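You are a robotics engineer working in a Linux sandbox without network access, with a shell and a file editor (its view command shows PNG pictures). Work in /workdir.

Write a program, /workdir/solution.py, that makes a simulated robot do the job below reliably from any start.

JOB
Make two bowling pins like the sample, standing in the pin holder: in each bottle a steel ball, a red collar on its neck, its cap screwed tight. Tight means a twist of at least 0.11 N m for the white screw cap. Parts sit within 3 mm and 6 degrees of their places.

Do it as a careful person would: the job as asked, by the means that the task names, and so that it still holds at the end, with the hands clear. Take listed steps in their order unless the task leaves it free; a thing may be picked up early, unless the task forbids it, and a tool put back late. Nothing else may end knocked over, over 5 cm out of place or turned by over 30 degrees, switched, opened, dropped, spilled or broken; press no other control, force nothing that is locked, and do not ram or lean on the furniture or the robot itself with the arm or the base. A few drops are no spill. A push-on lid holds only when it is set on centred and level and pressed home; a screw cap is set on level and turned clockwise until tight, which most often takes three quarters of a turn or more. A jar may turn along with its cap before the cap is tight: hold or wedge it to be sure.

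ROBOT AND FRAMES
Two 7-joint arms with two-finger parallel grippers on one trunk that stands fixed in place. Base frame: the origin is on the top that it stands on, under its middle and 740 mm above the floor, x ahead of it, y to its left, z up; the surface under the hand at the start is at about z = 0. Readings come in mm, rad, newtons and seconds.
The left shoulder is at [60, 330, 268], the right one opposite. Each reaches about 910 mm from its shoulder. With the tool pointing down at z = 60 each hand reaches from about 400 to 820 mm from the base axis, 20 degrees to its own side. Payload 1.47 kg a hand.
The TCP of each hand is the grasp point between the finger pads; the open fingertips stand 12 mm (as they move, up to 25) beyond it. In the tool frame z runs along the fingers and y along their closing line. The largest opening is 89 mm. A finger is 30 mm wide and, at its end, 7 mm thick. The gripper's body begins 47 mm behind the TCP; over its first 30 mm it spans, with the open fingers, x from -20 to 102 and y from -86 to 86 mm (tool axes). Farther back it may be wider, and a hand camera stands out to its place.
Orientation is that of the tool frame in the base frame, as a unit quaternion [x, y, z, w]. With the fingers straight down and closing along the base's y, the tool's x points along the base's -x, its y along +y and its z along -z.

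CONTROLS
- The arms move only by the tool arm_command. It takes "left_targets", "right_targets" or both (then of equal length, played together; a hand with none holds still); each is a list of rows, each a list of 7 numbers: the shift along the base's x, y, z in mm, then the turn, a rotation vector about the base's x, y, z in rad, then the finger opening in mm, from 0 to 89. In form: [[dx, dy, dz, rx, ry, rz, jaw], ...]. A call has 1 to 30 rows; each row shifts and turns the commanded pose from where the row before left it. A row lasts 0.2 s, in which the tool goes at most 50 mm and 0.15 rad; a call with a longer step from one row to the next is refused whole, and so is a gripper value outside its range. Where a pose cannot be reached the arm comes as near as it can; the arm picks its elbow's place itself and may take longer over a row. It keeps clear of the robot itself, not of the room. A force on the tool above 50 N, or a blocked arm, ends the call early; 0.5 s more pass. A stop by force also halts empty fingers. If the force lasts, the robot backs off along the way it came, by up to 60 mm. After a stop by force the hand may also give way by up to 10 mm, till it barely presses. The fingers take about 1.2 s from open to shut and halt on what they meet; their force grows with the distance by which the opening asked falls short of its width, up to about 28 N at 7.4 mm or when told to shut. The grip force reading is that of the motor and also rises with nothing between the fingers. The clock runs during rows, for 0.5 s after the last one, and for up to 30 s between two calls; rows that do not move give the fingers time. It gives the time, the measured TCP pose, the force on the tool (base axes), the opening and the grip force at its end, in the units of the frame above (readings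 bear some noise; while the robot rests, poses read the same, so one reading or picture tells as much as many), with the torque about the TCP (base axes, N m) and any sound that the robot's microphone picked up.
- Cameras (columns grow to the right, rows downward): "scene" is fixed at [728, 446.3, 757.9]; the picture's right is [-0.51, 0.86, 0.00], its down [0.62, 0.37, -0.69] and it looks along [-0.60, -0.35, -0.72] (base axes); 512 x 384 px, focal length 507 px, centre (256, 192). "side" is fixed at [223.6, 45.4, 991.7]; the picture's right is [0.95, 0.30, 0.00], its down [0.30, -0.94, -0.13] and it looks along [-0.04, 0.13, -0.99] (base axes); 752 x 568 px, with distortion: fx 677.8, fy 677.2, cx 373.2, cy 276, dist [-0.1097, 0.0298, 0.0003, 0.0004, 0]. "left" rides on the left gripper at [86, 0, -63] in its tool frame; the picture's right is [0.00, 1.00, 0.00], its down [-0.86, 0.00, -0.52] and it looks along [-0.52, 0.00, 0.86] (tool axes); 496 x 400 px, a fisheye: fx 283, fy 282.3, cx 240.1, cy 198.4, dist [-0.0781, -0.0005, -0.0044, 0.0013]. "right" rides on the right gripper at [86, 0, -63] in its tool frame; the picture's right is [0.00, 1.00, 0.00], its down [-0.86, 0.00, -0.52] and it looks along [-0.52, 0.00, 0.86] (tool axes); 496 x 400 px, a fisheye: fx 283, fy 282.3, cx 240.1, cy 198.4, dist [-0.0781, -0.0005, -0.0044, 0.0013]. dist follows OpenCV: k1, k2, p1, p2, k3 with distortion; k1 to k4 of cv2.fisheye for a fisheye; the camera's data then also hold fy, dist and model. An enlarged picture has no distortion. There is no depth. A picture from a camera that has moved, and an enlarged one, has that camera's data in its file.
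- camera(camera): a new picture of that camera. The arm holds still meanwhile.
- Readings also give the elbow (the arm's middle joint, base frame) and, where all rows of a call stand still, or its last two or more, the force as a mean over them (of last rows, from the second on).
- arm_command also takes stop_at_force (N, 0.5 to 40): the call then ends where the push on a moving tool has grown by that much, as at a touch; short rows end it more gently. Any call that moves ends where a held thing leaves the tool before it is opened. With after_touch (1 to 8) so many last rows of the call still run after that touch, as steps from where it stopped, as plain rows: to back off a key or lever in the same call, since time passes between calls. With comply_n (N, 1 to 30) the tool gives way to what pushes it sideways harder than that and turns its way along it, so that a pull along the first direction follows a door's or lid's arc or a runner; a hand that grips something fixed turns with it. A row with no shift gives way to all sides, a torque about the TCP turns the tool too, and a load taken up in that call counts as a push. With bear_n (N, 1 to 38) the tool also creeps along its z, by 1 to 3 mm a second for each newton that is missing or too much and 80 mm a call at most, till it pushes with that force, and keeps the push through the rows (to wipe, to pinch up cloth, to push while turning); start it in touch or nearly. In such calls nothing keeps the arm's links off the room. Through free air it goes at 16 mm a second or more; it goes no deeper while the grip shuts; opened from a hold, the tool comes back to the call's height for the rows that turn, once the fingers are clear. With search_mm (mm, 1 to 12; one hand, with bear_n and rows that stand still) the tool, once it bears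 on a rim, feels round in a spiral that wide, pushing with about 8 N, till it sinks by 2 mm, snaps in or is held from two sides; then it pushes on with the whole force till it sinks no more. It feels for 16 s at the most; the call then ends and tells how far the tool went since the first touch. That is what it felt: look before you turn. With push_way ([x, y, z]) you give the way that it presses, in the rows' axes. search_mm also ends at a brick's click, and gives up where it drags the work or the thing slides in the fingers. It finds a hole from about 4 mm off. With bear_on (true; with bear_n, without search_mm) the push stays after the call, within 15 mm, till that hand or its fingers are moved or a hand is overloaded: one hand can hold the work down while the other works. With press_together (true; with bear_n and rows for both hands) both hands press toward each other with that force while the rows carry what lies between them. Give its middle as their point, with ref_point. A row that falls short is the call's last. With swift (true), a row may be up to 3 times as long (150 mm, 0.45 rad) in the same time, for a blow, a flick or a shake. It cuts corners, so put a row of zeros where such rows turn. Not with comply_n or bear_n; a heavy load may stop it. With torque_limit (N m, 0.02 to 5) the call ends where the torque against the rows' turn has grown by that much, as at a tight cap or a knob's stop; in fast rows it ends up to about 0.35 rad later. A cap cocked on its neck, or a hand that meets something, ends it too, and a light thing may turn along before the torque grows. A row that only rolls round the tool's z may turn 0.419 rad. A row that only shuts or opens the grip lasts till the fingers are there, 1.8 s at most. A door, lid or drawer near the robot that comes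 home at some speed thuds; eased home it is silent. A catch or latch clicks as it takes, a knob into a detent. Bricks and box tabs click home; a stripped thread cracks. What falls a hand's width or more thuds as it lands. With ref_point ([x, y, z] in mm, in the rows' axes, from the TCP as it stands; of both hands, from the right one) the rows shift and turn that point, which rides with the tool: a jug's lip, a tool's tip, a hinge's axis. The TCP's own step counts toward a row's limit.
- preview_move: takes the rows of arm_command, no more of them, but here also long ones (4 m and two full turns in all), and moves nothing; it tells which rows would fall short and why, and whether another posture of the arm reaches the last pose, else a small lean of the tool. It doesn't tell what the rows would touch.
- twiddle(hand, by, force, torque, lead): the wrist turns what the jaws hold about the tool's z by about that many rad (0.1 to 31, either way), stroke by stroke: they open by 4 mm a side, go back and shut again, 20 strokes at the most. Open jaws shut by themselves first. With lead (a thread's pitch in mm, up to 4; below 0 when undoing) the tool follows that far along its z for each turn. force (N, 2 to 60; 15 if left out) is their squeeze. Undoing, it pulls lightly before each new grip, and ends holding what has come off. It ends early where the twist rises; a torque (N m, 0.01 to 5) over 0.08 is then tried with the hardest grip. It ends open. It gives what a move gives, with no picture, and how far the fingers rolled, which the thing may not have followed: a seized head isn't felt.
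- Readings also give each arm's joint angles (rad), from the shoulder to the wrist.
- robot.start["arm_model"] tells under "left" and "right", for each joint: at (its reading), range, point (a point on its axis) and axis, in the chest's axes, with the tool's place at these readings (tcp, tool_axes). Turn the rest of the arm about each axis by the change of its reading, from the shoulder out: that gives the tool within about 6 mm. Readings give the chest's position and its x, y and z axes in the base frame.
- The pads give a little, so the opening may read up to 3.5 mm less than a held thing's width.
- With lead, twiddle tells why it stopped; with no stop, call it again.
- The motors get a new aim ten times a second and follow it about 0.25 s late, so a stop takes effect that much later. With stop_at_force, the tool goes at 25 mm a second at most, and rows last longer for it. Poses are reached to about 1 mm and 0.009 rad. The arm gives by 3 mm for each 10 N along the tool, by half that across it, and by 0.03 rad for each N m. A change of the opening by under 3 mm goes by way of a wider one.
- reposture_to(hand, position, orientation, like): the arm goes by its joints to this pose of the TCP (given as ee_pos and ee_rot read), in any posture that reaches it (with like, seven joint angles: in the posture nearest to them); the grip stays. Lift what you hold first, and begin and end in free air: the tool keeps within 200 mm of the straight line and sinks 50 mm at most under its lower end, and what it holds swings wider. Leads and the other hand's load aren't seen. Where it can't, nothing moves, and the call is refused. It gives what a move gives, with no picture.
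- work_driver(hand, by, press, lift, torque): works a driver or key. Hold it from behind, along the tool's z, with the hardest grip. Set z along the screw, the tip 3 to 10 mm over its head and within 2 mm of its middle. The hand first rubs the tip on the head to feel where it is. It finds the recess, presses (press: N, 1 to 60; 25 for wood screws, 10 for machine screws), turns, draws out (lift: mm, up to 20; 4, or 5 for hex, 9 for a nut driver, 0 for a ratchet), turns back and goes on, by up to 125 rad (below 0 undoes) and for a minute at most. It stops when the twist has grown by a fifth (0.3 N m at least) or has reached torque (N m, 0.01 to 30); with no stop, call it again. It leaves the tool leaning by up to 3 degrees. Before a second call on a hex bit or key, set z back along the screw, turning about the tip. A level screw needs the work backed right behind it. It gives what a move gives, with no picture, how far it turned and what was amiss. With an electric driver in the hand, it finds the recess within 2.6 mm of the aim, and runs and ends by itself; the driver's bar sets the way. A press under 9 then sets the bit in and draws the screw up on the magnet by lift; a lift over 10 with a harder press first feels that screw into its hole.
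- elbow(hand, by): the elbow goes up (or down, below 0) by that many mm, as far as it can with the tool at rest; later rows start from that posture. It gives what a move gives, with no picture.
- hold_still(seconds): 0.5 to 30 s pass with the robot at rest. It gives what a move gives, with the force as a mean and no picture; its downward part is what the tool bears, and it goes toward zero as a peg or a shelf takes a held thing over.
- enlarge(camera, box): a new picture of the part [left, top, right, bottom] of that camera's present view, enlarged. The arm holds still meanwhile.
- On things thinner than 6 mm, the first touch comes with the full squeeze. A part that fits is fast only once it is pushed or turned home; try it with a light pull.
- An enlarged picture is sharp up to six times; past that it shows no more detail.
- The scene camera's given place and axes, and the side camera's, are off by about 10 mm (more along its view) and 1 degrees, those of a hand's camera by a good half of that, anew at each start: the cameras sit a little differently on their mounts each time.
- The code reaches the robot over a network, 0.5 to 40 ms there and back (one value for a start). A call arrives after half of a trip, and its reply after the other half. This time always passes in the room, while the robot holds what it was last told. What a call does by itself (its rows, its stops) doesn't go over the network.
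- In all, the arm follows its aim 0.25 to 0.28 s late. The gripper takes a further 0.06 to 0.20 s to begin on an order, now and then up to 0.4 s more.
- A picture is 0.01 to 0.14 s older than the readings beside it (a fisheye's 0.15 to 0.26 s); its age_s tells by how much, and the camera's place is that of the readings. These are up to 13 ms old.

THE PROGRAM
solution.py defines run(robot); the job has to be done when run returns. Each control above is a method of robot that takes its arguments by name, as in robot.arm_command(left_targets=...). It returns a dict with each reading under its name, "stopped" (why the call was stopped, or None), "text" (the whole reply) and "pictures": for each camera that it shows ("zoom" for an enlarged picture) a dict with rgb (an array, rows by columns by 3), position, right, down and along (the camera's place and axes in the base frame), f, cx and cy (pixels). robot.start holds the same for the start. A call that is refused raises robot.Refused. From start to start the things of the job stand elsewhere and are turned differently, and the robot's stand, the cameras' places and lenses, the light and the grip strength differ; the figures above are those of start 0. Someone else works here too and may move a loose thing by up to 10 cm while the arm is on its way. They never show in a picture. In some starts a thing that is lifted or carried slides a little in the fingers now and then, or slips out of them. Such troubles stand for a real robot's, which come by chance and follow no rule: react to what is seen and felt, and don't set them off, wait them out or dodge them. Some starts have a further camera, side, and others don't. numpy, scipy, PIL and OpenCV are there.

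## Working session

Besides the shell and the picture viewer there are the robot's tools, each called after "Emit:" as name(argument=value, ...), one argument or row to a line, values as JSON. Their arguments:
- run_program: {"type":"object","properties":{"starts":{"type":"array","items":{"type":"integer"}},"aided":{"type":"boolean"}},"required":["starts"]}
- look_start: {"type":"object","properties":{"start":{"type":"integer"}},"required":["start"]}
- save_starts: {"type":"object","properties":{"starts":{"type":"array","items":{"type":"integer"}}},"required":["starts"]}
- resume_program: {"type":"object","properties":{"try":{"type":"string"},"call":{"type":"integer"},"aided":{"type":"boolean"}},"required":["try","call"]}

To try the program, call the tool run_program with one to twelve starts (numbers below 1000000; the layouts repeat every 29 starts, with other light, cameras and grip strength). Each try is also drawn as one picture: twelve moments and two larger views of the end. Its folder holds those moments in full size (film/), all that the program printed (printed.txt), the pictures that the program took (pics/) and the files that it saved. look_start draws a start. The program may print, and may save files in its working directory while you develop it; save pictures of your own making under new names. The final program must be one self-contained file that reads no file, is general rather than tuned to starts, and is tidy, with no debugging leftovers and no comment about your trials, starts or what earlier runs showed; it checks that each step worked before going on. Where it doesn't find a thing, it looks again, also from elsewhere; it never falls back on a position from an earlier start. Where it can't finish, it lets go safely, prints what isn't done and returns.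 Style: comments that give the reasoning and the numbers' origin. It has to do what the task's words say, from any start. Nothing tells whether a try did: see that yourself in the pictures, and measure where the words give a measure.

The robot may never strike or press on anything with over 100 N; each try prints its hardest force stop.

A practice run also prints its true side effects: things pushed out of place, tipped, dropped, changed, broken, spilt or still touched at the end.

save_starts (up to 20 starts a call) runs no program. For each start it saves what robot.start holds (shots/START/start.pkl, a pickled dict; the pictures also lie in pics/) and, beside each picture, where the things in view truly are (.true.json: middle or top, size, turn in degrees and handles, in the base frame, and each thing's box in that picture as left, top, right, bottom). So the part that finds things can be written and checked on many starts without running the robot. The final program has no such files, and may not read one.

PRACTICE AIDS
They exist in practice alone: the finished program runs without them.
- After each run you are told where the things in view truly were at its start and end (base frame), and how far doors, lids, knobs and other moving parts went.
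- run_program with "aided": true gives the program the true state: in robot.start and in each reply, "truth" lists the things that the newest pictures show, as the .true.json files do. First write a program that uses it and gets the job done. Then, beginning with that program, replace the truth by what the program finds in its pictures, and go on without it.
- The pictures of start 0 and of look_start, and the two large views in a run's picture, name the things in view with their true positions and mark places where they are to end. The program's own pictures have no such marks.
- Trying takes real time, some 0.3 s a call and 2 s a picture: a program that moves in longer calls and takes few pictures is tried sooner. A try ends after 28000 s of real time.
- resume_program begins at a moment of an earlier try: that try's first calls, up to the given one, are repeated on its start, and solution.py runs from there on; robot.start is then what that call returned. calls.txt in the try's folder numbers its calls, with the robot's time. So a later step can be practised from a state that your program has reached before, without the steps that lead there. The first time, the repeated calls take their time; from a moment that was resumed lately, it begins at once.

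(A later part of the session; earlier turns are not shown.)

```bash
cd /workdir && cat src/a_head.py src/e_rig.py src/f_plan.py devpatch.py build.py
```

```text
"""Make two bowling pins: bottle into the holder, ball in, collar on, cap screwed tight.

The hand cameras survey the table and are calibrated from those same pictures. Each part
is measured again from close by just before it is taken, and once more in the fingers.
The holder does not grip a bottle, so one hand holds it while the other tightens the cap.
Lengths are in mm, angles in rad, and all places are in the base frame.
"""
import heapq
import time
from dataclasses import dataclass

import cv2
import numpy as np
from scipy import ndimage
from scipy.linalg import block_diag
from scipy.spatial.distance import cdist
from scipy.spatial.transform import Rotation

HANDS = ('left', 'right')
OTHER = {'left': 'right', 'right': 'left'}
UP = np.array([0.0, 0.0, 1.0])


class Setback(Exception):
    """A step did not work; the job looks at the table again and tries anew."""


def unit(v):
    return v / (np.linalg.norm(v, axis=-1, keepdims=True) + 1e-12)


def flat_gap(a, b):
    """Horizontal distance between two places."""
    return float(np.hypot(a[0] - b[0], a[1] - b[1]))


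def rot_z(a):
    c, s, o = np.cos(a), np.sin(a), np.zeros(np.shape(a))
    return np.stack([c, -s, o, s, c, o, o, o, o + 1], -1).reshape(np.shape(a) + (3, 3))


def rot_y(a):
    c, s, o = np.cos(a), np.sin(a), np.zeros(np.shape(a))
    return np.stack([c, o, s, o, o + 1, o, -s, o, c], -1).reshape(np.shape(a) + (3, 3))


def tool_down(yaw, lean=0.0):
    """Tool axes with a level closing line. The camera faces along yaw; a positive lean
    swings the fingers from straight down toward that direction."""
    return rot_z(yaw) @ rot_y(np.pi - lean)


# ---------------------------------------------------------------- the robot

OPEN = 89.0
# The first six joints of an idle arm: out of the other's way and clear of the walls. The left
# foot stands right by the work, so that shoulder's bulge is turned away from it.
PARKED = {'left': [-2.7, 0.05, 2.0, 1.9, 0, 1.25], 'right': [-0.15, -0.4, 0, 2.14, 0, 1.4]}


class Rig:
    """The two arms and their cameras."""

    def __init__(self, robot, table):
        self.robot, self.table, self.last = robot, table, robot.start
        self.jaw = {hand: min(OPEN, self.width(hand)) for hand in HANDS}
        self.held = dict.fromkeys(HANDS)  # the part in each hand, with its pose in the tool frame
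        self.lens = {hand: Lens() for hand in HANDS}
        self.refused = {hand: [] for hand in HANDS}  # legs that the robot would not make

    def call(self, name, **arguments):
        reply = getattr(self.robot, name)(**arguments)
        if 'left_ee_pos' in reply:
            self.last = reply
        for hand, part in self.held.items():
            if part and self.width(hand) < 2 * RADIUS[part.kind] - 7:
                self.held[hand] = None
                raise Setback(f'the {part.kind} slipped out of the {hand} hand')
        return reply

    def pose(self, hand):
        return np.array(self.last[hand + '_ee_pos']), Rotation.from_quat(self.last[hand + '_ee_rot']).as_matrix()

    def load(self, hand):
        """The held part, in the base frame."""
        (pos, axes), held = self.pose(hand), self.held[hand]
        return Part(held.kind, pos + axes @ held.pos, axes @ held.axes)

    def joints(self, hand):
        return np.array(self.last[hand + '_joint angles'])

    def width(self, hand):
        return self.last[hand + '_gripper_width']

    def spheres(self, hand, q=None, opening=None, pad=16):
        """The whole arm with its gripper, as it stands or in a given posture. The links
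        are padded by the margin at which the robot itself halts the other arm."""
        centres, radii = arm_spheres(hand, self.joints(hand) if q is None else q)
        pos, axes = self.pose(hand) if q is None else tool_pose(hand, q)
        tool = gripper_spheres(self.width(hand) if opening is None else opening)
        return np.vstack([np.c_[centres[0], radii + pad], np.c_[tool[:, :3] @ axes.T + pos, tool[:, 3]]])

    def space(self, hand, opening, held=None, without=(), other=None):
        """The room round an arm; unless its spheres are given, the other arm is parked."""
        tool = gripper_spheres(opening)
        if held:
            tool = np.vstack([tool, np.c_[held.world(SPHERES[held.kind][:, :3]), SPHERES[held.kind][:, 3]]])
        if other is None:
            other = self.spheres(OTHER[hand], self.parked(OTHER[hand]))
        return Space(hand, tool, self.table.blocks(without), np.vstack([other, self.table.domes]), self.table.walls())

    def hop(self, hand, goal, halvings=1):
        """One checked leg. The robot refuses wide swings, so those are tried in halves."""
        start, (pos, axes) = self.joints(hand), tool_pose(hand, goal)
        try:
            reply = self.call('reposture_to', hand=hand, position=pos.tolist(), like=goal.tolist(),
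                              orientation=Rotation.from_matrix(axes).as_quat().tolist())
        except self.robot.Refused:
            self.refused[hand].append((start, goal))
            return halvings and self.hop(hand, (start + goal) / 2, halvings - 1) and self.hop(hand, goal, halvings - 1)
        if reply['stopped']:
            raise Setback(f'the {hand} arm was stopped on its way: {reply["stopped"]}')
        return True

    def travel(self, hand, goal):
        """Go to a posture by the joints, along a checked route."""
        for _ in range(5):
            space = self.space(hand, self.width(hand), self.held[hand], other=self.spheres(OTHER[hand]))
            route = plan_route(space, self.joints(hand), goal, self.refused[hand])
            if route is None:
                break
            if all(self.hop(hand, q) for q in route):
                return
        raise Setback(f'no free way for the {hand} arm')

    def parked(self, hand):
        return np.r_[PARKED[hand], np.clip(self.joints(hand)[6], -2.6, 2.6)]

    def park(self, hand):
        if abs(self.parked(hand) - self.joints(hand)).max() > 0.15:
            self.travel(hand, self.parked(hand))

    def rows(self, hand, steps, **options):
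        """Play steps (shift and turn) with the opening as it was last asked."""
        rows = [[*map(float, step), float(self.jaw[hand])] for step in steps]
        return self.call('arm_command', **{hand + '_targets': rows}, **options)

    def grip(self, hand, opening):
        self.jaw[hand] = opening
        self.rows(hand, np.zeros((1, 6)))

    def line(self, hand, pos, axes, step):
        start, start_axes = self.pose(hand)
        turn = np.zeros(3) if axes is None else Rotation.from_matrix(axes @ start_axes.T).as_rotvec()
        count = int(min(28, max(np.linalg.norm(pos - start) / step, np.linalg.norm(turn) / 0.12) + 1))
        return [np.r_[pos - start, turn] / count] * count + [np.zeros(6)]

    def move(self, hand, pos, axes=None, step=30.0):
        """A straight move through free air."""
        reply = self.rows(hand, self.line(hand, pos, axes, step))
        if reply['stopped'] or np.linalg.norm(self.pose(hand)[0] - pos) > 6:
            raise Setback(f'the {hand} hand fell short: {reply["stopped"] or "out of reach"}')

    def reaches(self, hand, pos):
        """Whether the robot itself would let the tool go straight to that place."""
        rows = [[*map(float, pos - self.pose(hand)[0]), 0, 0, 0, self.jaw[hand]]]
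        return f'{hand} hand would fall short' not in self.call('preview_move', **{hand + '_targets': rows})

    def feel(self, hand, pos, axes, force):
        """A slow straight move that ends at a touch; tells whether it got there."""
        self.rows(hand, self.line(hand, pos, axes, 4.5), stop_at_force=force)
        return np.linalg.norm(self.pose(hand)[0] - pos) < 4

    def align(self, hand, pos, within):
        """Moves end up to two millimetres off. The readings are exact, but the joints
        go in steps of nearly a millimetre, so there is no gain in trying for long."""
        for _ in range(5):
            error = pos - self.pose(hand)[0]
            if np.linalg.norm(error * [1, 1, 0.4]) < within:
                return
            self.rows(hand, [np.r_[0.7 * error, 0, 0, 0], np.zeros(6)])

    def press(self, hand, force, down_to):
        """Creep straight down till the tool is at that height or bears on something."""
        for _ in range(8):
            before = self.pose(hand)[0][2]
            self.rows(hand, np.zeros((8, 6)), bear_n=force, push_way=[0, 0, -1])
            if not down_to < self.pose(hand)[0][2] < before - 1:
                return

    def view(self, hand, picture):
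        robot = np.vstack([POST] + [self.spheres(h, pad=0) for h in HANDS])
        return View(picture, self.lens[hand], robot, self.pose(hand)[1])

    def look(self, hand, at=None):
        """A picture from a hand at rest; with `at`, enlarged to just hold those points."""
        time.sleep(0.3)  # a picture is up to 0.26 s old
        if at is None:
            return self.view(hand, self.call('camera', camera=hand)['pictures'][hand])
        (pos, axes), wide = self.pose(hand), self.robot.start['pictures'][hand]
        start_axes = Rotation.from_quat(self.robot.start[hand + '_ee_rot']).as_matrix()
        pixels = View(wide, self.lens[hand], None, start_axes).project(
            (at - pos) @ axes @ start_axes.T + self.robot.start[hand + '_ee_pos'])
        size = np.array(np.shape(wide['rgb'])[1::-1])
        half = min(np.ptp(pixels, axis=0).max() / 2 + 14, size.min() / 2)
        middle = np.clip((pixels.min(0) + pixels.max(0)) / 2, half, size - half)
        box = [int(v) for v in np.r_[middle - half, middle + half]]
        return self.view(hand, self.call('enlarge', camera=hand, box=box)['pictures']['zoom'])


# ---------------------------------------------------------------- grips

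APPROACH = 85.0  # how far back along the fingers a part is looked at before it is taken
LIFT = 14.0  # how far it is raised straight up before the hand draws back again
TIP_CLEARANCE = {'cap': 4.0, 'collar': 2.0, 'ball': 2.0}  # above the part's underside
RELEASE = 14.0  # how much wider than a part the fingers open to let go
BOTTLE_GRIP = 6.0  # above its middle: still on the straight wall, and well over the holder


@dataclass
class Grip:
    """A way to hold a part: the tool's pose in the part's frame, and the opening to come in with."""
    pos: np.ndarray
    axes: np.ndarray
    lean: float
    opening: float
    cost: float

    def on(self, part):
        return part.world(self.pos), part.axes @ self.axes

    def holding(self, kind):
        return Part(kind, -self.pos @ self.axes, self.axes.T)


def grip_point(kind, lean):
    """Where the part's middle lies in the tool frame. Low parts are taken with the fingertips
    just off the table; the more the tool leans, the nearer to their low corner."""
    up = tool_down(0, lean)[2]
    if kind == 'bottle':
        return np.array([0, 0, 12.0]) - BOTTLE_GRIP * up
    inset = min(FINGER_HALF_WIDTH, 2.5 / max(abs(np.sin(lean)), 1e-3))
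    end = np.array([np.sign(lean) * (FINGER_HALF_WIDTH - inset), 0, fingertip(2 * RADIUS[kind])])
    return end + (HALF_HEIGHT[kind] - TIP_CLEARANCE[kind] - inset * abs(np.sin(lean))) * up


def grips(rig, hand, part):
    """For each turn and lean of the tool the best way to set the fingers round a part, cheapest first."""
    width, ways = 2 * RADIUS[part.kind], []
    for lean in np.radians([0, -15, -30, -45, 15, 30] + ([-60, -75, -90] if part.tilt > 0.8 else [])):
        middle = grip_point(part.kind, lean)
        for yaw in np.radians(np.arange(0, 360, 20)):
            axes = tool_down(yaw, lean)
            world = part.axes @ axes
            # A leaning tool has less of the pads on the part, and sees less if its camera dips.
            cost = 2.5 * abs(world[2, 1]) + (1 + world[2, 2]) * 4 + abs(lean) * (2 if lean > 0 else 0.8)
            if world[2, 2] < -0.68 and abs(world[2, 1]) < 0.4:
                ways += [(len(ways), axes, -axes @ middle + lift * UP + aside * rot_z(yaw)[:, 0], lean,
                          cost + 0.5 * lift + abs(aside) / 8) for lift in (0, 2, 4) for aside in (0, -6, 6)
                         if not (lean and aside) and not (part.kind == 'bottle' and lift + abs(aside))]
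    family, axes, pos, lean, cost = map(np.array, zip(*ways))
    poses = part.world(pos), part.axes @ axes
    # Shutting fingers may nudge a loose neighbour aside, but must not scrape on anything fixed.
    shuts = rig.space(hand, width, without=rig.table.loose).tool_gaps(*poses) > 0.3
    found = {}
    for opening, extra in ((width + 20, 0.0), (width + 10, 0.7)):
        space = rig.space(hand, opening, without=[part])
        clear = sum(space.tool_gaps(*poses, wider) > 0.3 for wider in (0, 2, 5, 9))
        for i in np.flatnonzero(shuts & (clear > 0)):
            grip = Grip(pos[i], axes[i], lean[i], opening, cost[i] + extra + (3.0, 1.4, 0.5, 0.0)[clear[i] - 1])
            found[family[i]] = min(found.get(family[i], grip), grip, key=lambda g: g.cost)
    return sorted(found.values(), key=lambda g: g.cost)


def plan_taking(rig, part, onward, failed):
    """The cheapest hand, grip and posture to take a part with. `onward(hand, held)` plans
    how to set it down again from that grip, and gives the cost first, or None. Grips like
    the `failed` ones (each a tool pose) cost more."""
    options = [(hand, grip) for hand in HANDS if flat_gap(part.pos, SHOULDER[hand]) < 830 for grip in grips(rig, hand, part)]
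    for _, grip in options:
        pos, axes = grip.on(part)
        grip.cost += 3 * sum(flat_gap(pos, old[0]) < 30 and abs(axes - old[1]).max() < 0.5 for old in failed)
    best, later, feasible = (np.inf, None), {}, 0
    for hand, grip in sorted(options, key=lambda option: option[1].cost):
        if grip.cost + 1.0 > best[0] or feasible > 24:
            break
        pos, axes = grip.on(part)
        if later.get((hand, grip.lean), 0) is None:
            continue
        way = [pos - APPROACH * axes[:, 2], pos - APPROACH / 2 * axes[:, 2], pos, pos + LIFT * UP]
        found = best_posture(rig.space(hand, grip.opening, without=[part]), [(at, axes) for at in way], rig.joints(hand))
        if found:
            if (hand, grip.lean) not in later:
                later[hand, grip.lean] = onward(hand, grip.holding(part.kind))
            if later[hand, grip.lean] is not None:
                feasible += 1
                best = min(best, (grip.cost + found[0] + later[hand, grip.lean][0], (hand, grip, found[1][0])),
                           key=lambda plan: plan[0])
    return best[1]


def upright(held, yaw):
    """Tool axes that stand a held part upright, with the camera facing along yaw."""
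    return tool_down(yaw, np.arctan2(-held.axis[0], -held.axis[2]))


def tipped(axes):
    """Tool axes at which a collar or cap is hooked over the neck: tipped toward the plumb line, or past it."""
    return axes @ rot_y(-0.33 if axes[2, 0] > 0.1 else 0.33)


def withdrawn(pos, axes):
    """Where the hand goes after letting go: back along its fingers, and a little up."""
    return pos - 60 * axes[:, 2] + 25 * UP


def plan_setting(rig, hand, held, seat, hover, without, hooked=False):
    """The cost, and the best posture from which to lower a held part by `hover` onto `seat`."""
    space, found = rig.space(hand, 2 * RADIUS[held.kind] + RELEASE, without=without), []
    for yaw in np.radians(np.arange(0, 360, 30)):
        axes = upright(held, yaw)
        pos = seat - axes @ held.pos
        way = [(pos + hover * UP, axes), (pos, axes), (withdrawn(pos, axes), axes)]
        if hooked:
            way.insert(1, (seat + (MEETS[held.kind] - HOME[held.kind]) * UP - tipped(axes) @ held.pos, tipped(axes)))
        if held.kind != 'bottle' or space.tool_gaps(pos, axes) > 6:  # it may have slid in the fingers
            found.append(best_posture(space, way, rig.joints(hand)))
    return min(((cost, q[0]) for cost, q in filter(None, found)), key=lambda pair: pair[0], default=None)


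def plan_looking(rig, point, lean, camera_height):
    """The hand and posture that best look at a point: straight down on it, or without a lean aslant."""
    found = []
    for hand in HANDS:
        space = rig.space(hand, rig.width(hand))
        for yaw in np.radians(np.arange(0, 360, 30)):
            axes = tool_down(yaw, lean)
            pos = np.r_[point[:2], camera_height] - axes @ (CAMERA_AT * [bool(lean), 1, 1])
            best = best_posture(space, [(pos, axes)], rig.joints(hand))
            found += [(best[0] + flat_gap(rig.pose(hand)[0], point) / 200, hand, best[1][0])] if best else []
    if not found:
        raise Setback('no hand can look at the pin')
    return min(found, key=lambda way: way[0])[1:]


HOLD_OPENING, CAP_OPENING = 62.0, 43.0


def plan_holding(space, place):
    """Ways to take a standing bottle from the side, below its shoulder: cost, the postures
    on the way in, and the tool's pose. Cheapest first."""
    holds = []
    for yaw in np.radians(np.arange(0, 360, 15)):
        for lean, height in ((-1.35, 57), (-1.35, 66), (-1.15, 64)):
            axes = tool_down(yaw, lean)
            pos = np.r_[place[:2], height] - 13 * axes[:, 2]
            found = space.tool_gaps(pos, axes) > 8 and best_posture(
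                space, [(withdrawn(pos, axes), axes), (pos - 50 * axes[:, 2], axes), (pos, axes)])
            if found:
                holds.append((*found, (pos, axes)))
                break
    return sorted(holds, key=lambda hold: hold[0])


def cap_grip(cap, yaw, lean):
    axes = tool_down(yaw, lean)
    return cap - axes @ grip_point('cap', lean), axes


def sweep(hand, cap, yaw, lean, posture):
    """The yaws, to both sides of the given one, at which the arm reaches a cap, and its postures."""
    found = {yaw: posture}
    for step in (0.2, -0.2):
        at, q = yaw, posture
        while abs(at - yaw) < 3 and (q := nearest_posture(hand, *cap_grip(cap, at + step, lean), q)) is not None:
            at += step
            if q[3] > 0.75 and abs(q[6]) < 2.85:  # short of the straight elbow and the roll's ends
                found[at] = q
    return np.array(sorted(found)), np.array([found[at] for at in sorted(found)])


@dataclass
class Screwing:
    """One hand turns a cap from above, between two yaws, while the other holds the bottle."""
    hand: str
    above: np.ndarray
    lean: float
    yaws: tuple
    beside: np.ndarray
    hold: tuple


def plan_screwing(rig, pin):
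    """The postures that give the longest strokes. At the end of its reach the tool has to lean."""
    cap = pin.part('cap').pos
    for lean in (0.0, -0.25):
        plans = []
        for hand in HANDS:
            other, space, tops = OTHER[hand], rig.space(hand, CAP_OPENING, without=[pin]), []
            for yaw in np.radians(np.arange(0, 360, 30)):
                pos, axes = cap_grip(cap, yaw, lean)
                top = best_posture(space, [(pos - 65 * axes[:, 2], axes), (pos, axes)])
                tops += [(*top, yaw)] if top else []
            for top_cost, top, yaw in sorted(tops, key=lambda top: top[0])[:2]:
                yaws, turning = sweep(hand, cap, yaw, lean, top[1])
                links = np.vstack([rig.spheres(hand, rig.parked(hand))] + [rig.spheres(hand, q)[:len(LINK_OF)] for q in top])
                for hold_cost, hold, pose in plan_holding(rig.space(other, HOLD_OPENING, None, [pin], links), cap)[:8]:
                    space = rig.space(hand, CAP_OPENING, None, [pin], rig.spheres(other, hold[2], 2 * RADIUS['bottle']))
                    runs, count = ndimage.label((space.gaps(turning) >= ROW_ROOM + [0, 6, 5]).all(1))
                    run = np.flatnonzero(runs == 1 + np.argmax(np.bincount(runs)[1:])) if count else []
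                    if len(run) > 4:
                        run = run[max(0, len(run) // 2 - 7):][:15]  # 2.8 rad at most, which one call can turn
                        pos, axes = cap_grip(cap, yaws[run[[0, -1]]].mean(), lean)
                        above = nearest_posture(hand, pos - 65 * axes[:, 2], axes, turning[run[len(run) // 2]])
                        if above is not None:
                            plans.append((top_cost + hold_cost + 60 / len(run),
                                          Screwing(hand, above, lean, (yaws[run[0]], yaws[run[-1]]), hold[0], pose)))
        if plans:
            return min(plans, key=lambda plan: plan[0])[1]
    return None




# ================= development logging
import pickle as _pk, copy as _cp, traceback as _tb, os as _os
np.set_printoptions(precision=1, suppress=True, linewidth=200)
_LOG = open('log.txt', 'w'); _T0 = time.time(); _S = dict(rig=None, n=0, truth=None, calls=0, views={})
def _log(*a):
    print('%4.0f %4.0f #%d' % (time.time() - _T0, _S['rig'].last['t'] if _S['rig'] else 0, _S['calls']), *a, file=_LOG, flush=True)
class _Stop(Exception): pass
_MAX = 480; _Q = []
_run = run
def run(robot):
    try: _run(robot)
    except _Stop: print('stopped by hand')
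    _log('END')
_call = Rig.call
def _dcall(self, name, **k):
    _S['rig'] = self; _S['calls'] += 1
    if _os.path.exists('/workdir/STOP') or _os.path.exists('STOP') or _S['calls'] > _MAX: raise _Stop()
    try:
        r = _call(self, name, **k)
    except self.robot.Refused as e:
        _log('   REFUSED', name, str(e)[:200], np.round(k.get('like', 0), 2), 'from', self.joints(k.get('hand', 'left'))); raise
    except Setback:
        _log('   LOST', self.last['stopped'], self.last['text'][-300:]); raise
    if r.get('truth'): _S['truth'] = r['truth']
    if 'left_ee_pos' in r:
        _Q.append(dict(n=_S['calls'], name=name, args=k, truth=r.get('truth'), **{a: b for a, b in r.items() if a not in ('pictures', 'truth')})); _pk.dump(_Q, open('readings.pkl', 'wb'))
    if name == 'preview_move' and 'short' in r['text']: _log('   PREVIEW', r['text'][:140])
    if name in ('camera', 'enlarge', 'preview_move'): return r
    h = k.get('hand') or ('left' if 'left_targets' in k else 'right')
    extra = [l[:160] for l in r['text'].split('\n') if l and not l.startswith(('left_', 'right_', 'chest', 't:', 'stops so', 'hardest')) and 'joints allow' not in l]
    rows = k.get(h + '_targets', [])
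    _log('     ', name[:3], h[0], len(rows), {a: b for a, b in k.items() if a in ('bear_n', 'stop_at_force', 'torque_limit')} or '', r[h + '_ee_pos'], 'F', r.get(h + '_mean force', r[h + '_force']),
         'Tz', r['left_ft_torque'][2], r['right_ft_torque'][2], 'w', r[h + '_gripper_width'], 'q7', r[h + '_joint angles'][6], r['stopped'] or '', extra or '')
    return r
Rig.call = _dcall
_view = Rig.view
def _dview(self, hand, picture):
    v = _view(self, hand, picture); _S['n'] += 1; v.n = _S['n']; v.truth = _S['truth']; v.hand = hand; v.tool = self.pose(hand)
    _os.makedirs('views', exist_ok=True)
    _pk.dump(dict(pic=picture, hand=hand, robot=v.robot, tool=v.tool, truth=v.truth, fix=v.lens.fix, wood=v.lens.wood, width=self.width(hand)), open('views/%03d.pkl' % v.n, 'wb'))
    return v
Rig.view = _dview
_fit = fit; _FITS = []
def _d(t, top=True): return dict(kind=t.kind, pos=t.pos.copy(), axes=t.axes.copy(), behind=[_d(b, False) for b in t.behind if not b.behind or b.kind == 'holder'] if t.kind != 'holder' or top else [])
def fit(views, things, freedoms, reaches, lenses=()):
    before = [_d(t) for t in things]
    r = _fit(views, things, freedoms, reaches, lenses)
    if len(views) == 1:
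        t, v = things[0], views[0]
        T = [x for x in (v.truth or []) if x['name'].split()[-1] == t.kind]
        T = min(T, key=lambda x: np.linalg.norm(t.pos - x['centre'])) if T else None
        import sys as _sys
        who = '<'.join([n for n in (_sys._getframe(1).f_code.co_name, _sys._getframe(2).f_code.co_name, _sys._getframe(3).f_code.co_name) if n != 'best_fit'][:2])
        _log('   fit', who, 'v%d' % v.n, t.kind, '%.2f/%d' % r, t.pos, 'moved', t.pos - before[0]['pos'], 'tilt %.1f' % np.degrees(np.arccos(min(1, t.axes[2, 2]))), ('true', T['centre'], T['tilt']) if T else '')
        _FITS.append(dict(n=v.n, who=who, before=before[0], after=_d(t), free=freedoms[0], result=r)); _pk.dump(_FITS, open('fits.pkl', 'wb'))
    return r
def _wrap(cls, name):
    f = getattr(cls, name)
    def g(self, *a, **k):
        _log(name, *[x if isinstance(x, (str, int, float)) else (x.kind, x.pos.round().tolist()) if isinstance(x, Thing) else 'pin%d:%d' % (x.side, x.done) if isinstance(x, Pin)
                     else 'lean %.0f open %.0f cost %.1f' % (np.degrees(x.lean), x.opening, x.cost) if isinstance(x, Grip) else (x.hand, x.lean, x.yaws) if isinstance(x, Screwing) else '' for x in a])
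        try: r = f(self, *a, **k)
        except Setback as e:
            _log('SETBACK in', name, e); raise
        if name == 'survey':
            _log(' found', [(p.kind[:3], p.pos.round().tolist(), round(np.degrees(p.tilt))) for p in self.table.loose], [p.done for p in self.table.pins], self.table.holder.pos)
        return r
    setattr(cls, name, g)
for _n in ('survey', 'take', 'set_aside', 'fit_in', 'hook', 'is_home', 'tighten', 'screw', 'back_off', 'advance'): _wrap(Job, _n)

ATTEMPTS = 4
_adv = Job.advance
def _dadv(self, pin):
    if _os.path.exists('/workdir/EMPTY') and pin.done == 1 and pin.side < 0 and not pin.setbacks: self.holds_ball(pin)
    return _adv(self, pin)
Job.advance = _dadv
import glob,sys
parts=sorted(glob.glob('/workdir/src/*.py'))
txt=''.join(open(p).read().rstrip()+'\n\n\n' for p in parts).rstrip()+'\n'
open('/workdir/lib.py','w').write(txt)
if len(sys.argv)>1: open('/workdir/solution.py','w').write(txt+(open('/workdir/devpatch.py').read() if sys.argv[1]=='dev' else ''))
print(len(txt.split('\n')),'lines')
```

```bash
cd /workdir && python3 build.py dev && rm -f STOP && cat lg.sh
```

```text
1721 lines
#!/bin/bash
# lg.sh run [from] [to]: the log without the moves
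grep -v '^ *[0-9]* *[0-9]* #[0-9]*       \(arm\|rep\)' runs/$1/log.txt | sed -n "${2:-1},${3:-999}p" | sed "s/('true', /(/; s/  */ /g" | cut -c1-${W:-170}
```

Emit:
run_program(
  starts=[0,12,8,3],
  aided=true,
)

```text
start 0: the program ran to its end; ended at 781 s after 480 calls; force stops 0; side effects: big pin1 is still touched; pin lid1 is still touched; picture: runs/030_start0/film.png
truly, at the start (base frame, mm): empty white bottle middle [165.0, 276.0, 56.0], turned 17.0 degrees; steel ball middle [282.0, 435.0, 8.0], turned 57.0 degrees; red collar middle [421.0, 133.0, 9.0], turned -120.0 degrees; empty white bottle middle [149.0, 149.0, 56.0], turned 64.0 degrees; steel ball middle [317.0, 404.0, 14.0], turned -59.0 degrees; red collar middle [400.0, 259.0, 11.0], turned 12.0 degrees; white screw cap middle [298.0, 42.0, 16.0], turned -175.0 degrees; white screw cap middle [348.0, -55.0, 16.0], turned -148.0 degrees; pin work board middle [310.0, 160.0, 73.0], turned 90.0 degrees; red t-shirt middle [348.0, 580.0, 22.0]; pin holder middle [270.0, 160.0, 15.0], turned 90.0 degrees; green long-sleeved shirt middle [319.0, -251.0, 26.0]; folded t-shirt middle [89.0, 550.0, 31.0], turned 91.0 degrees; folded t-shirt middle [90.0, 558.0, 10.0], turned 89.0 degrees
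truly, at the end (base frame, mm): empty white bottle middle [266.0, 207.0, 68.0], turned -29.0 degrees; steel ball middle [266.0, 207.0, 24.0], turned -166.0 degrees; red collar middle [275.0, 120.0, 101.0], turned -160.0 degrees; empty white bottle middle [274.0, 120.0, 68.0], turned 51.0 degrees; steel ball middle [274.0, 120.0, 24.0], turned -172.0 degrees; red collar middle [267.0, 207.0, 101.0], turned 2.0 degrees; white screw cap middle [266.0, 207.0, 118.0], turned 11.0 degrees; white screw cap middle [274.0, 120.0, 118.0], turned 41.0 degrees; pin holder middle [270.0, 163.0, 15.0], turned 94.0 degrees; pin work board middle [310.0, 160.0, 73.0], turned 90.0 degrees; red t-shirt middle [348.0, 580.0, 22.0]; folded t-shirt middle [89.0, 550.0, 31.0], turned 91.0 degrees; folded t-shirt middle [90.0, 558.0, 10.0], turned 89.0 degrees
Setback: the cap did not get tight
Setback: the cap did not get tight
stopped by hand

start 12: the program ran to its end; ended at 708 s after 436 calls; force stops 0; side effects: big pin1 is still touched; pin lid2 is still touched; picture: runs/030_start12/film.png
truly, at the start (base frame, mm): empty white bottle middle [117.0, 111.0, 56.0], turned -165.0 degrees; steel ball middle [225.0, 475.0, 14.0], turned 85.0 degrees; red collar middle [31.0, 464.0, 5.0], turned -146.0 degrees; empty white bottle middle [84.0, 216.0, 56.0], turned -154.0 degrees; steel ball middle [258.0, 584.0, 8.0], turned 2.0 degrees; red collar middle [113.0, 407.0, 5.0], turned -95.0 degrees; white screw cap middle [379.0, 388.0, 10.0], turned 10.0 degrees; white screw cap middle [326.0, 239.0, 16.0], turned 13.0 degrees; folded t-shirt middle [39.0, 700.0, 31.0], turned 91.0 degrees; green long-sleeved shirt middle [269.0, -101.0, 26.0];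 folded t-shirt middle [40.0, 708.0, 10.0], turned 89.0 degrees; pin work board middle [260.0, 310.0, 73.0], turned 90.0 degrees; red t-shirt middle [298.0, 730.0, 22.0]; pin holder middle [220.0, 310.0, 15.0], turned 90.0 degrees
truly, at the end (base frame, mm): empty white bottle middle [223.0, 268.0, 68.0], turned -177.0 degrees; steel ball middle [223.0, 268.0, 24.0], turned 23.0 degrees; red collar middle [221.0, 353.0, 101.0], turned 54.0 degrees; empty white bottle middle [221.0, 353.0, 68.0], turned -154.0 degrees; steel ball middle [221.0, 353.0, 24.0], turned -19.0 degrees; red collar middle [223.0, 269.0, 101.0], turned -25.0 degrees; white screw cap middle [221.0, 353.0, 122.0], turned 20.0 degrees; white screw cap middle [222.0, 268.0, 118.0], turned -108.0 degrees; pin work board middle [260.0, 310.0, 73.0], turned 90.0 degrees; pin holder middle [222.0, 311.0, 15.0], turned 91.0 degrees; green long-sleeved shirt middle [269.0, -101.0, 26.0]
Setback: the ball is no longer where it was seen
Setback: the bottle is no longer where it was seen
Setback: the right hand fell short: out of reach
Setback: the cap did not get tight
Not done for one pin: tighten the cap
Not done for one pin: tighten the cap

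start 8: the program ran to its end; ended at 774 s after 480 calls; force stops 0; side effects: none; picture: runs/030_start8/film.png
truly, at the start (base frame, mm): empty white bottle middle [471.0, 98.0, 19.0], turned 97.0 degrees; steel ball middle [147.0, 167.0, 8.0], turned -159.0 degrees; red collar middle [447.0, 133.0, 5.0], turned 109.0 degrees; empty white bottle middle [324.0, -22.0, 62.0], turned -174.0 degrees; steel ball middle [296.0, 378.0, 14.0], turned 177.0 degrees; red collar middle [400.0, 262.0, 11.0], turned 152.0 degrees; white screw cap middle [289.0, 429.0, 10.0], turned 113.0 degrees; white screw cap middle [132.0, 191.0, 10.0], turned -112.0 degrees; pin work board middle [310.0, 160.0, 73.0], turned 90.0 degrees; pin holder middle [270.0, 160.0, 15.0], turned 90.0 degrees; red t-shirt middle [348.0, 580.0, 22.0]; green long-sleeved shirt middle [319.0, -251.0, 26.0]; folded t-shirt middle [89.0, 550.0, 31.0], turned 91.0 degrees; folded t-shirt middle [90.0, 558.0, 10.0], turned 89.0 degrees
truly, at the end (base frame, mm): empty white bottle middle [266.0, 207.0, 68.0], turned -73.0 degrees; steel ball middle [272.0, 121.0, 24.0], turned 152.0 degrees; red collar middle [271.0, 121.0, 101.0], turned 100.0 degrees; empty white bottle middle [272.0, 121.0, 68.0], turned -173.0 degrees; steel ball middle [266.0, 207.0, 24.0], turned -64.0 degrees; red collar middle [266.0, 207.0, 101.0], turned 149.0 degrees; white screw cap middle [266.0, 207.0, 118.0], turned -130.0 degrees; white screw cap middle [272.0, 121.0, 118.0], turned 60.0 degrees; red t-shirt middle [348.0, 580.0, 22.0]; pin work board middle [310.0, 160.0, 73.0], turned 90.0 degrees; pin holder middle [269.0, 163.0, 15.0], turned 94.0 degrees; green long-sleeved shirt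 middle [319.0, -251.0, 26.0]; folded t-shirt middle [89.0, 550.0, 31.0], turned 91.0 degrees; folded t-shirt middle [90.0, 558.0, 10.0], turned 89.0 degrees
Setback: the cap did not get tight
Setback: the cap did not get tight
stopped by hand

start 3: the program ran to its end; ended at 779 s after 480 calls; force stops 0; side effects: big pin2 is still touched; picture: runs/030_start3/film.png
truly, at the start (base frame, mm): empty white bottle middle [403.0, 145.0, 56.0], turned -33.0 degrees; steel ball middle [275.0, 322.0, 24.0], turned 157.0 degrees; red collar middle [265.0, 310.0, 11.0], turned 90.0 degrees; empty white bottle middle [416.0, 240.0, 56.0], turned -29.0 degrees; steel ball middle [319.0, 102.0, 14.0], turned 108.0 degrees; red collar middle [363.0, 328.0, 10.0], turned 77.0 degrees; white screw cap middle [325.0, 10.0, 16.0], turned -15.0 degrees; white screw cap middle [96.0, 141.0, 10.0], turned 164.0 degrees; red t-shirt middle [298.0, 530.0, 22.0]; pin work board middle [260.0, 110.0, 73.0], turned 90.0 degrees; pin holder middle [220.0, 110.0, 15.0], turned 90.0 degrees
truly, at the end (base frame, mm): empty white bottle middle [222.0, 74.0, 68.0], turned -74.0 degrees; steel ball middle [220.0, 160.0, 24.0], turned 157.0 degrees; red collar middle [221.0, 74.0, 101.0], turned 31.0 degrees; empty white bottle middle [220.0, 160.0, 68.0], turned -48.0 degrees; steel ball middle [222.0, 74.0, 24.0], turned 83.0 degrees; red collar middle [220.0, 159.0, 101.0], turned -114.0 degrees; white screw cap middle [222.0, 74.0, 118.0], turned 145.0 degrees; white screw cap middle [220.0, 160.0, 120.0], turned -117.0 degrees; pin holder middle [221.0, 116.0, 15.0], turned 91.0 degrees; pin work board middle [260.0, 110.0, 73.0], turned 90.0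 degrees; red t-shirt middle [298.0, 530.0, 22.0]; folded t-shirt middle [39.0, 500.0, 31.0], turned 91.0 degrees; folded t-shirt middle [40.0, 508.0, 10.0], turned 89.0 degrees
Setback: the right hand did not get hold of the collar
Setback: the cap did not get tight
Setback: the bottle is no longer where it was seen
stopped by hand
```

```bash
cd /workdir && awk '/screw /{c++} c==1' runs/030_start0/log.txt | sed 's/  */ /g' | cut -c1-200 | head -90
```

```text
 536 323 #213 screw ('left', 0.0, (np.float64(1.7123889803846875), np.float64(3.912388980384689))) pin-1:4
 546 328 #214 arm l 16 {'stop_at_force': 6.0} [272.5, 114.5, 141.4] F [-0.6, -0.4, 0.9] Tz -0.04 0.01 w 42.2 q7 0.609 
 549 328 #215 arm l 1 [272.5, 114.4, 141.6] F [-0.07, -0.08, -0.05] Tz -0.03 0.0 w 42.2 q7 0.609 
 557 331 #216 arm l 11 [272.7, 114.3, 141.9] F [-0.4, -0.2, 0.0] Tz 0.02 -0.02 w 42.2 q7 1.609 
 560 332 #217 arm l 1 [272.3, 114.6, 141.7] F [-0.94, 1.14, 0.67] Tz 0.03 0.02 w 30.4 q7 1.604 
 576 336 #218 arm l 17 {'torque_limit': 0.1, 'bear_n': 4.0} [273.1, 116.3, 140.8] F [-2.8, 4.6, 4.0] Tz 0.01 0.01 w 30.4 q7 -0.429 
 581 338 #219 arm l 1 [272.9, 117.3, 140.6] F [-0.28, 0.39, -0.04] Tz 0.0 -0.01 w 43.8 q7 -0.429 
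 594 343 #220 arm l 20 [272.3, 112.2, 139.7] F [-0.6, -1.1, 0.6] Tz 0.0 -0.02 w 43.8 q7 1.574 
 597 344 #221 arm l 2 [273.1, 114.1, 139.9] F [-0.6, -0.1, 0.5] Tz 0.03 0.02 w 43.8 q7 1.583 
 601 345 #222 arm l 1 [272.7, 114.5, 139.5] F [-0.67, 1.0, -0.09] Tz 0.03 0.0 w 30.7 q7 1.583 
 617 349 #223 arm l 17 {'torque_limit': 0.1, 'bear_n': 4.0} [273.0, 115.2, 138.5] F [-1.2, 5.4, 2.6] Tz 0.04 0.04 w 30.2 q7 -0.45 
 622 351 #224 arm l 1 [272.9, 116.2, 138.4] F [-0.03, 0.34, -0.19] Tz -0.02 0.01 w 42.7 q7 -0.454 
 633 356 #225 arm l 20 [273.0, 112.6, 137.2] F [1.1, -0.1, -0.3] Tz -0.01 0.0 w 42.7 q7 1.543 
 636 356 #226 arm l 2 [272.2, 113.9, 138.4] F [-0.5, 0.0, -0.1] Tz -0.02 -0.03 w 42.7 q7 1.539 
 638 357 #227 arm l 2 [272.4, 115.3, 138.4] F [-0.5, 0.2, -0.6] Tz 0.02 -0.01 w 42.7 q7 1.538 
 642 359 #228 arm l 1 [272.4, 115.3, 138.4] F [0.08, 0.26, 0.31] Tz 0.0 -0.03 w 30.2 q7 1.538 
 657 363 #229 arm l 17 {'torque_limit': 0.1, 'bear_n': 4.0} [273.2, 115.7, 137.3] F [-1.6, 5.7, 5.9] Tz 0.05 0.04 w 30.2 q7 -0.499 
 663 365 #230 arm l 1 [272.9, 116.5, 137.2] F [-0.48, 0.37, -0.15] Tz -0.02 -0.01 w 43.4 q7 -0.503 
 675 369 #231 arm l 20 [273.8, 112.4, 137.5] F [-0.2, 0.4, 0.1] Tz 0.03 -0.02 w 43.4 q7 1.513 
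 678 370 #232 arm l 2 [272.9, 114.1, 137.2] F [0.1, 0.8, -0.1] Tz 0.0 0.03 w 43.4 q7 1.511 
 682 372 #233 arm l 1 [272.5, 114.5, 136.9] F [-0.72, 1.1, 0.29] Tz 0.0 0.02 w 31.1 q7 1.511 
 698 376 #234 arm l 17 {'torque_limit': 0.1, 'bear_n': 4.0} [272.9, 115.8, 136.0] F [-2.2, 5.8, 3.6] Tz 0.01 0.05 w 31.1 q7 -0.52 
 702 378 #235 arm l 1 [272.7, 116.7, 135.9] F [-0.5, 0.35, -0.02] Tz 0.0 0.02 w 42.8 q7 -0.524 
 715 382 #236 arm l 20 [273.2, 113.3, 134.8] F [0.7, -1.0, 0.4] Tz -0.02 0.0 w 42.8 q7 1.491 
 718 383 #237 arm l 2 [272.7, 113.6, 136.0] F [0.4, 0.5, 0.1] Tz -0.02 0.0 w 42.8 q7 1.491 
 721 384 #238 arm l 2 [273.3, 115.0, 136.8] F [0.7, -0.2, 0.8] Tz 0.0 0.01 w 42.8 q7 1.487 
 724 386 #239 arm l 1 [273.1, 115.2, 136.6] F [-0.28, 0.38, 0.02] Tz 0.03 0.04 w 31.1 q7 1.487 
 729 387 #240 arm l 17 {'torque_limit': 0.1, 'bear_n': 4.0} [273.3, 115.0, 136.5] F [-1.1, -0.3, 0.5] Tz -0.06 0.05 w 31.1 q7 1.15 stopped in row 4 (left hand): the torque grew by the amount asked; th
 731 388 #241 arm l 15 {'torque_limit': 0.1, 'bear_n': 4.0} [273.4, 115.1, 136.4] F [-0.9, -0.2, 0.9] Tz -0.14 0.1 w 31.1 q7 1.105 stopped in row 2 (left hand): the torque grew by the amount asked; th
 738 390 #242 arm l 9 {'torque_limit': 0.2} [273.6, 115.2, 136.4] F [-1.4, -0.3, 0.9] Tz 0.0 0.01 w 31.1 q7 0.963 stopped in row 5 (left hand): the torque grew by the amount asked; the commanded pose 
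 742 391 #243 arm l 12 {'torque_limit': 0.1, 'bear_n': 4.0} [273.6, 115.1, 136.3] F [0.0, 0.0, 0.8] Tz -0.12 0.1 w 30.4 q7 0.949 stopped in row 2 (left hand): the torque grew by the amount asked; the 
 745 392 #244 arm l 9 {'torque_limit': 0.2} [273.8, 115.4, 136.3] F [-0.2, -0.4, -0.9] Tz -0.07 0.04 w 30.4 q7 0.918 stopped in row 3 (left hand): the torque grew by the amount asked; the commanded po
 748 393 #245 arm l 9 {'torque_limit': 0.1, 'bear_n': 4.0} [274.1, 115.5, 135.8] F [1.1, 0.4, 0.4] Tz -0.14 0.12 w 30.4 q7 0.887 stopped in row 2 (left hand): the torque grew by the amount asked; the 
 753 394 #246 arm l 9 {'torque_limit': 0.2} [274.3, 115.6, 135.8] F [0.3, -0.9, -0.1] Tz 0.06 -0.04 w 30.4 q7 0.853 stopped in row 3 (left hand): the torque grew by the amount asked; the commanded pos
 756 395 #247 arm l 6 {'torque_limit': 0.1, 'bear_n': 4.0} [274.4, 115.8, 135.6] F [0.0, 0.6, 0.9] Tz -0.09 0.11 w 30.4 q7 0.843 stopped in row 2 (left hand): the torque grew by the amount asked; the 
 760 396 #248 arm l 9 {'torque_limit': 0.2} [274.6, 116.0, 135.7] F [0.0, -0.1, 0.6] Tz 0.08 -0.08 w 30.4 q7 0.824 stopped in row 3 (left hand): the torque grew by the amount asked; the commanded pose
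 764 397 #249 arm l 3 {'torque_limit': 0.1, 'bear_n': 4.0} [274.4, 116.3, 135.8] F [-0.1, 0.3, 0.4] Tz -0.11 0.06 w 30.4 q7 0.813 stopped in row 2 (left hand): the torque grew by the amount asked; the
 767 398 #250 arm l 1 [274.4, 116.3, 135.7] F [0.25, 0.13, -0.15] Tz -0.05 0.0 w 43.5 q7 0.813 
 774 400 #251 arm l 7 [272.8, 114.9, 136.7] F [-0.9, -1.0, -0.1] Tz -0.02 -0.02 w 43.5 q7 1.461 
 777 401 #252 arm l 1 [273.1, 114.6, 137.0] F [0.35, -0.75, 0.02] Tz -0.01 -0.03 w 30.8 q7 1.461 
 780 402 #253 arm l 17 {'torque_limit': 0.1, 'bear_n': 4.0} [272.8, 115.0, 136.8] F [0.2, -1.5, 1.2] Tz -0.14 0.14 w 30.8 q7 1.445 stopped in row 2 (left hand): the torque grew by the amount asked; th
 786 403 #254 arm l 9 {'torque_limit': 0.2} [273.0, 115.4, 136.8] F [0.3, 0.1, 0.8] Tz -0.02 0.02 w 30.8 q7 1.36 stopped in row 4 (left hand): the torque grew by the amount asked; the commanded pose i
 789 404 #255 arm l 14 {'torque_limit': 0.1, 'bear_n': 4.0} [272.8, 115.5, 136.8] F [-0.8, 0.1, -0.2] Tz -0.1 0.11 w 30.5 q7 1.335 stopped in row 2 (left hand): the torque grew by the amount asked; th
 793 405 #256 arm l 9 {'torque_limit': 0.2} [272.8, 115.7, 136.7] F [0.9, 0.6, 0.0] Tz 0.04 -0.04 w 30.5 q7 1.285 stopped in row 3 (left hand): the torque grew by the amount asked; the commanded pose 
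 796 406 #257 arm l 12 {'torque_limit': 0.1, 'bear_n': 4.0} [272.9, 115.9, 136.7] F [-0.4, -0.2, 0.6] Tz -0.05 0.05 w 30.5 q7 1.276 stopped in row 2 (left hand): the torque grew by the amount asked; t
 799 407 #258 arm l 10 {'torque_limit': 0.1, 'bear_n': 4.0} [272.7, 115.8, 136.6] F [-1.2, -0.9, 0.7] Tz -0.14 0.12 w 30.8 q7 1.251 stopped in row 2 (left hand): the torque grew by the amount asked; t
 803 408 #259 arm l 9 {'torque_limit': 0.2} [272.9, 116.0, 136.6] F [-0.2, 0.0, 0.1] Tz -0.1 0.07 w 30.8 q7 1.216 stopped in row 3 (left hand): the torque grew by the amount asked; the commanded pose 
 807 409 #260 arm l 9 {'torque_limit': 0.2} [273.2, 115.9, 136.6] F [0.5, -0.9, 0.2] Tz -0.05 0.03 w 30.8 q7 1.19 stopped in row 3 (left hand): the torque grew by the amount asked; the commanded pose 
 809 410 #261 arm l 6 {'torque_limit': 0.1, 'bear_n': 4.0} [273.3, 116.2, 136.5] F [0.8, 1.0, 0.0] Tz -0.13 0.17 w 30.8 q7 1.166 stopped in row 2 (left hand): the torque grew by the amount asked; the 
 814 411 #262 arm l 9 {'torque_limit': 0.2} [273.5, 116.4, 136.5] F [-0.6, -0.3, 0.7] Tz -0.12 0.08 w 30.8 q7 1.094 stopped in row 4 (left hand): the torque grew by the amount asked; the commanded pos
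 817 412 #263 arm l 7 {'torque_limit': 0.2} [273.5, 116.6, 136.5] F [0.5, 0.5, -0.3] Tz -0.07 0.11 w 30.8 q7 1.066 stopped in row 3 (left hand): the torque grew by the amount asked; the commanded pose
 820 413 #264 arm l 1 [273.5, 116.7, 136.4] F [0.42, 0.02, 0.08] Tz 0.04 -0.02 w 42.8 q7 1.066 
 824 415 #265 arm l 5 [273.4, 115.1, 136.9] F [1.0, -0.9, 0.2] Tz 0.01 -0.02 w 42.8 q7 1.447 
 828 416 #266 arm l 1 [273.4, 115.2, 137.0] F [-0.32, 0.15, 0.13] Tz 0.0 -0.02 w 30.3 q7 1.447 
 831 417 #267 arm l 17 {'torque_limit': 0.1, 'bear_n': 4.0} [273.3, 115.3, 136.9] F [0.1, 0.1, 0.8] Tz -0.18 0.2 w 31.0 q7 1.417 stopped in row 2 (left hand): the torque grew by the amount asked; the 
 835 418 #268 arm l 9 {'torque_limit': 0.2} [273.4, 115.6, 136.8] F [-0.4, 0.8, -0.4] Tz -0.05 0.08 w 31.0 q7 1.363 stopped in row 3 (left hand): the torque grew by the amount asked; the commanded pos
 839 419 #269 arm l 9 {'torque_limit': 0.2} [273.2, 115.8, 136.8] F [-0.7, 0.1, 0.0] Tz -0.02 0.04 w 31.0 q7 1.34 stopped in row 3 (left hand): the torque grew by the amount asked; the commanded pose 
 843 420 #270 arm l 13 {'torque_limit': 0.1, 'bear_n': 4.0} [273.2, 115.9, 136.7] F [-0.7, -0.6, 0.9] Tz -0.16 0.14 w 30.7 q7 1.318 stopped in row 2 (left hand): the torque grew by the amount asked; t
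 848 421 #271 arm l 9 {'torque_limit': 0.2} [273.3, 116.0, 136.6] F [0.0, 0.4, 0.0] Tz -0.15 0.12 w 30.7 q7 1.262 stopped in row 3 (left hand): the torque grew by the amount asked; the commanded pose 
 851 422 #272 arm l 9 {'torque_limit': 0.2} [273.4, 116.2, 136.6] F [0.1, 0.0, 0.4] Tz -0.06 0.07 w 30.7 q7 1.218 stopped in row 3 (left hand): the torque grew by the amount asked; the commanded pose 
 855 424 #273 arm l 9 {'torque_limit': 0.2} [273.6, 116.5, 136.5] F [0.0, -0.6, -0.5] Tz -0.11 0.08 w 30.7 q7 1.19 stopped in row 3 (left hand): the torque grew by the amount asked; the commanded pose
 858 425 #274 arm l 9 {'torque_limit': 0.2} [273.7, 116.7, 136.5] F [0.2, 0.1, 1.2] Tz -0.04 -0.01 w 30.7 q7 1.159 stopped in row 3 (left hand): the torque grew by the amount asked; the commanded pose
 861 425 #275 arm l 6 {'torque_limit': 0.1, 'bear_n': 4.0} [273.7, 116.9, 136.5] F [0.1, -0.7, 0.0] Tz -0.12 0.11 w 30.7 q7 1.143 stopped in row 2 (left hand): the torque grew by the amount asked; the
 865 426 #276 arm l 9 {'torque_limit': 0.2} [274.0, 117.1, 136.6] F [-0.2, -1.1, 0.2] Tz 0.0 0.02 w 30.7 q7 1.121 stopped in row 3 (left hand): the torque grew by the amount asked; the commanded pose 
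 868 427 #277 arm l 3 {'torque_limit': 0.1, 'bear_n': 4.0} [274.2, 117.3, 136.5] F [0.4, 0.0, 0.0] Tz -0.12 0.14 w 30.7 q7 1.101 stopped in row 2 (left hand): the torque grew by the amount asked; the 
```

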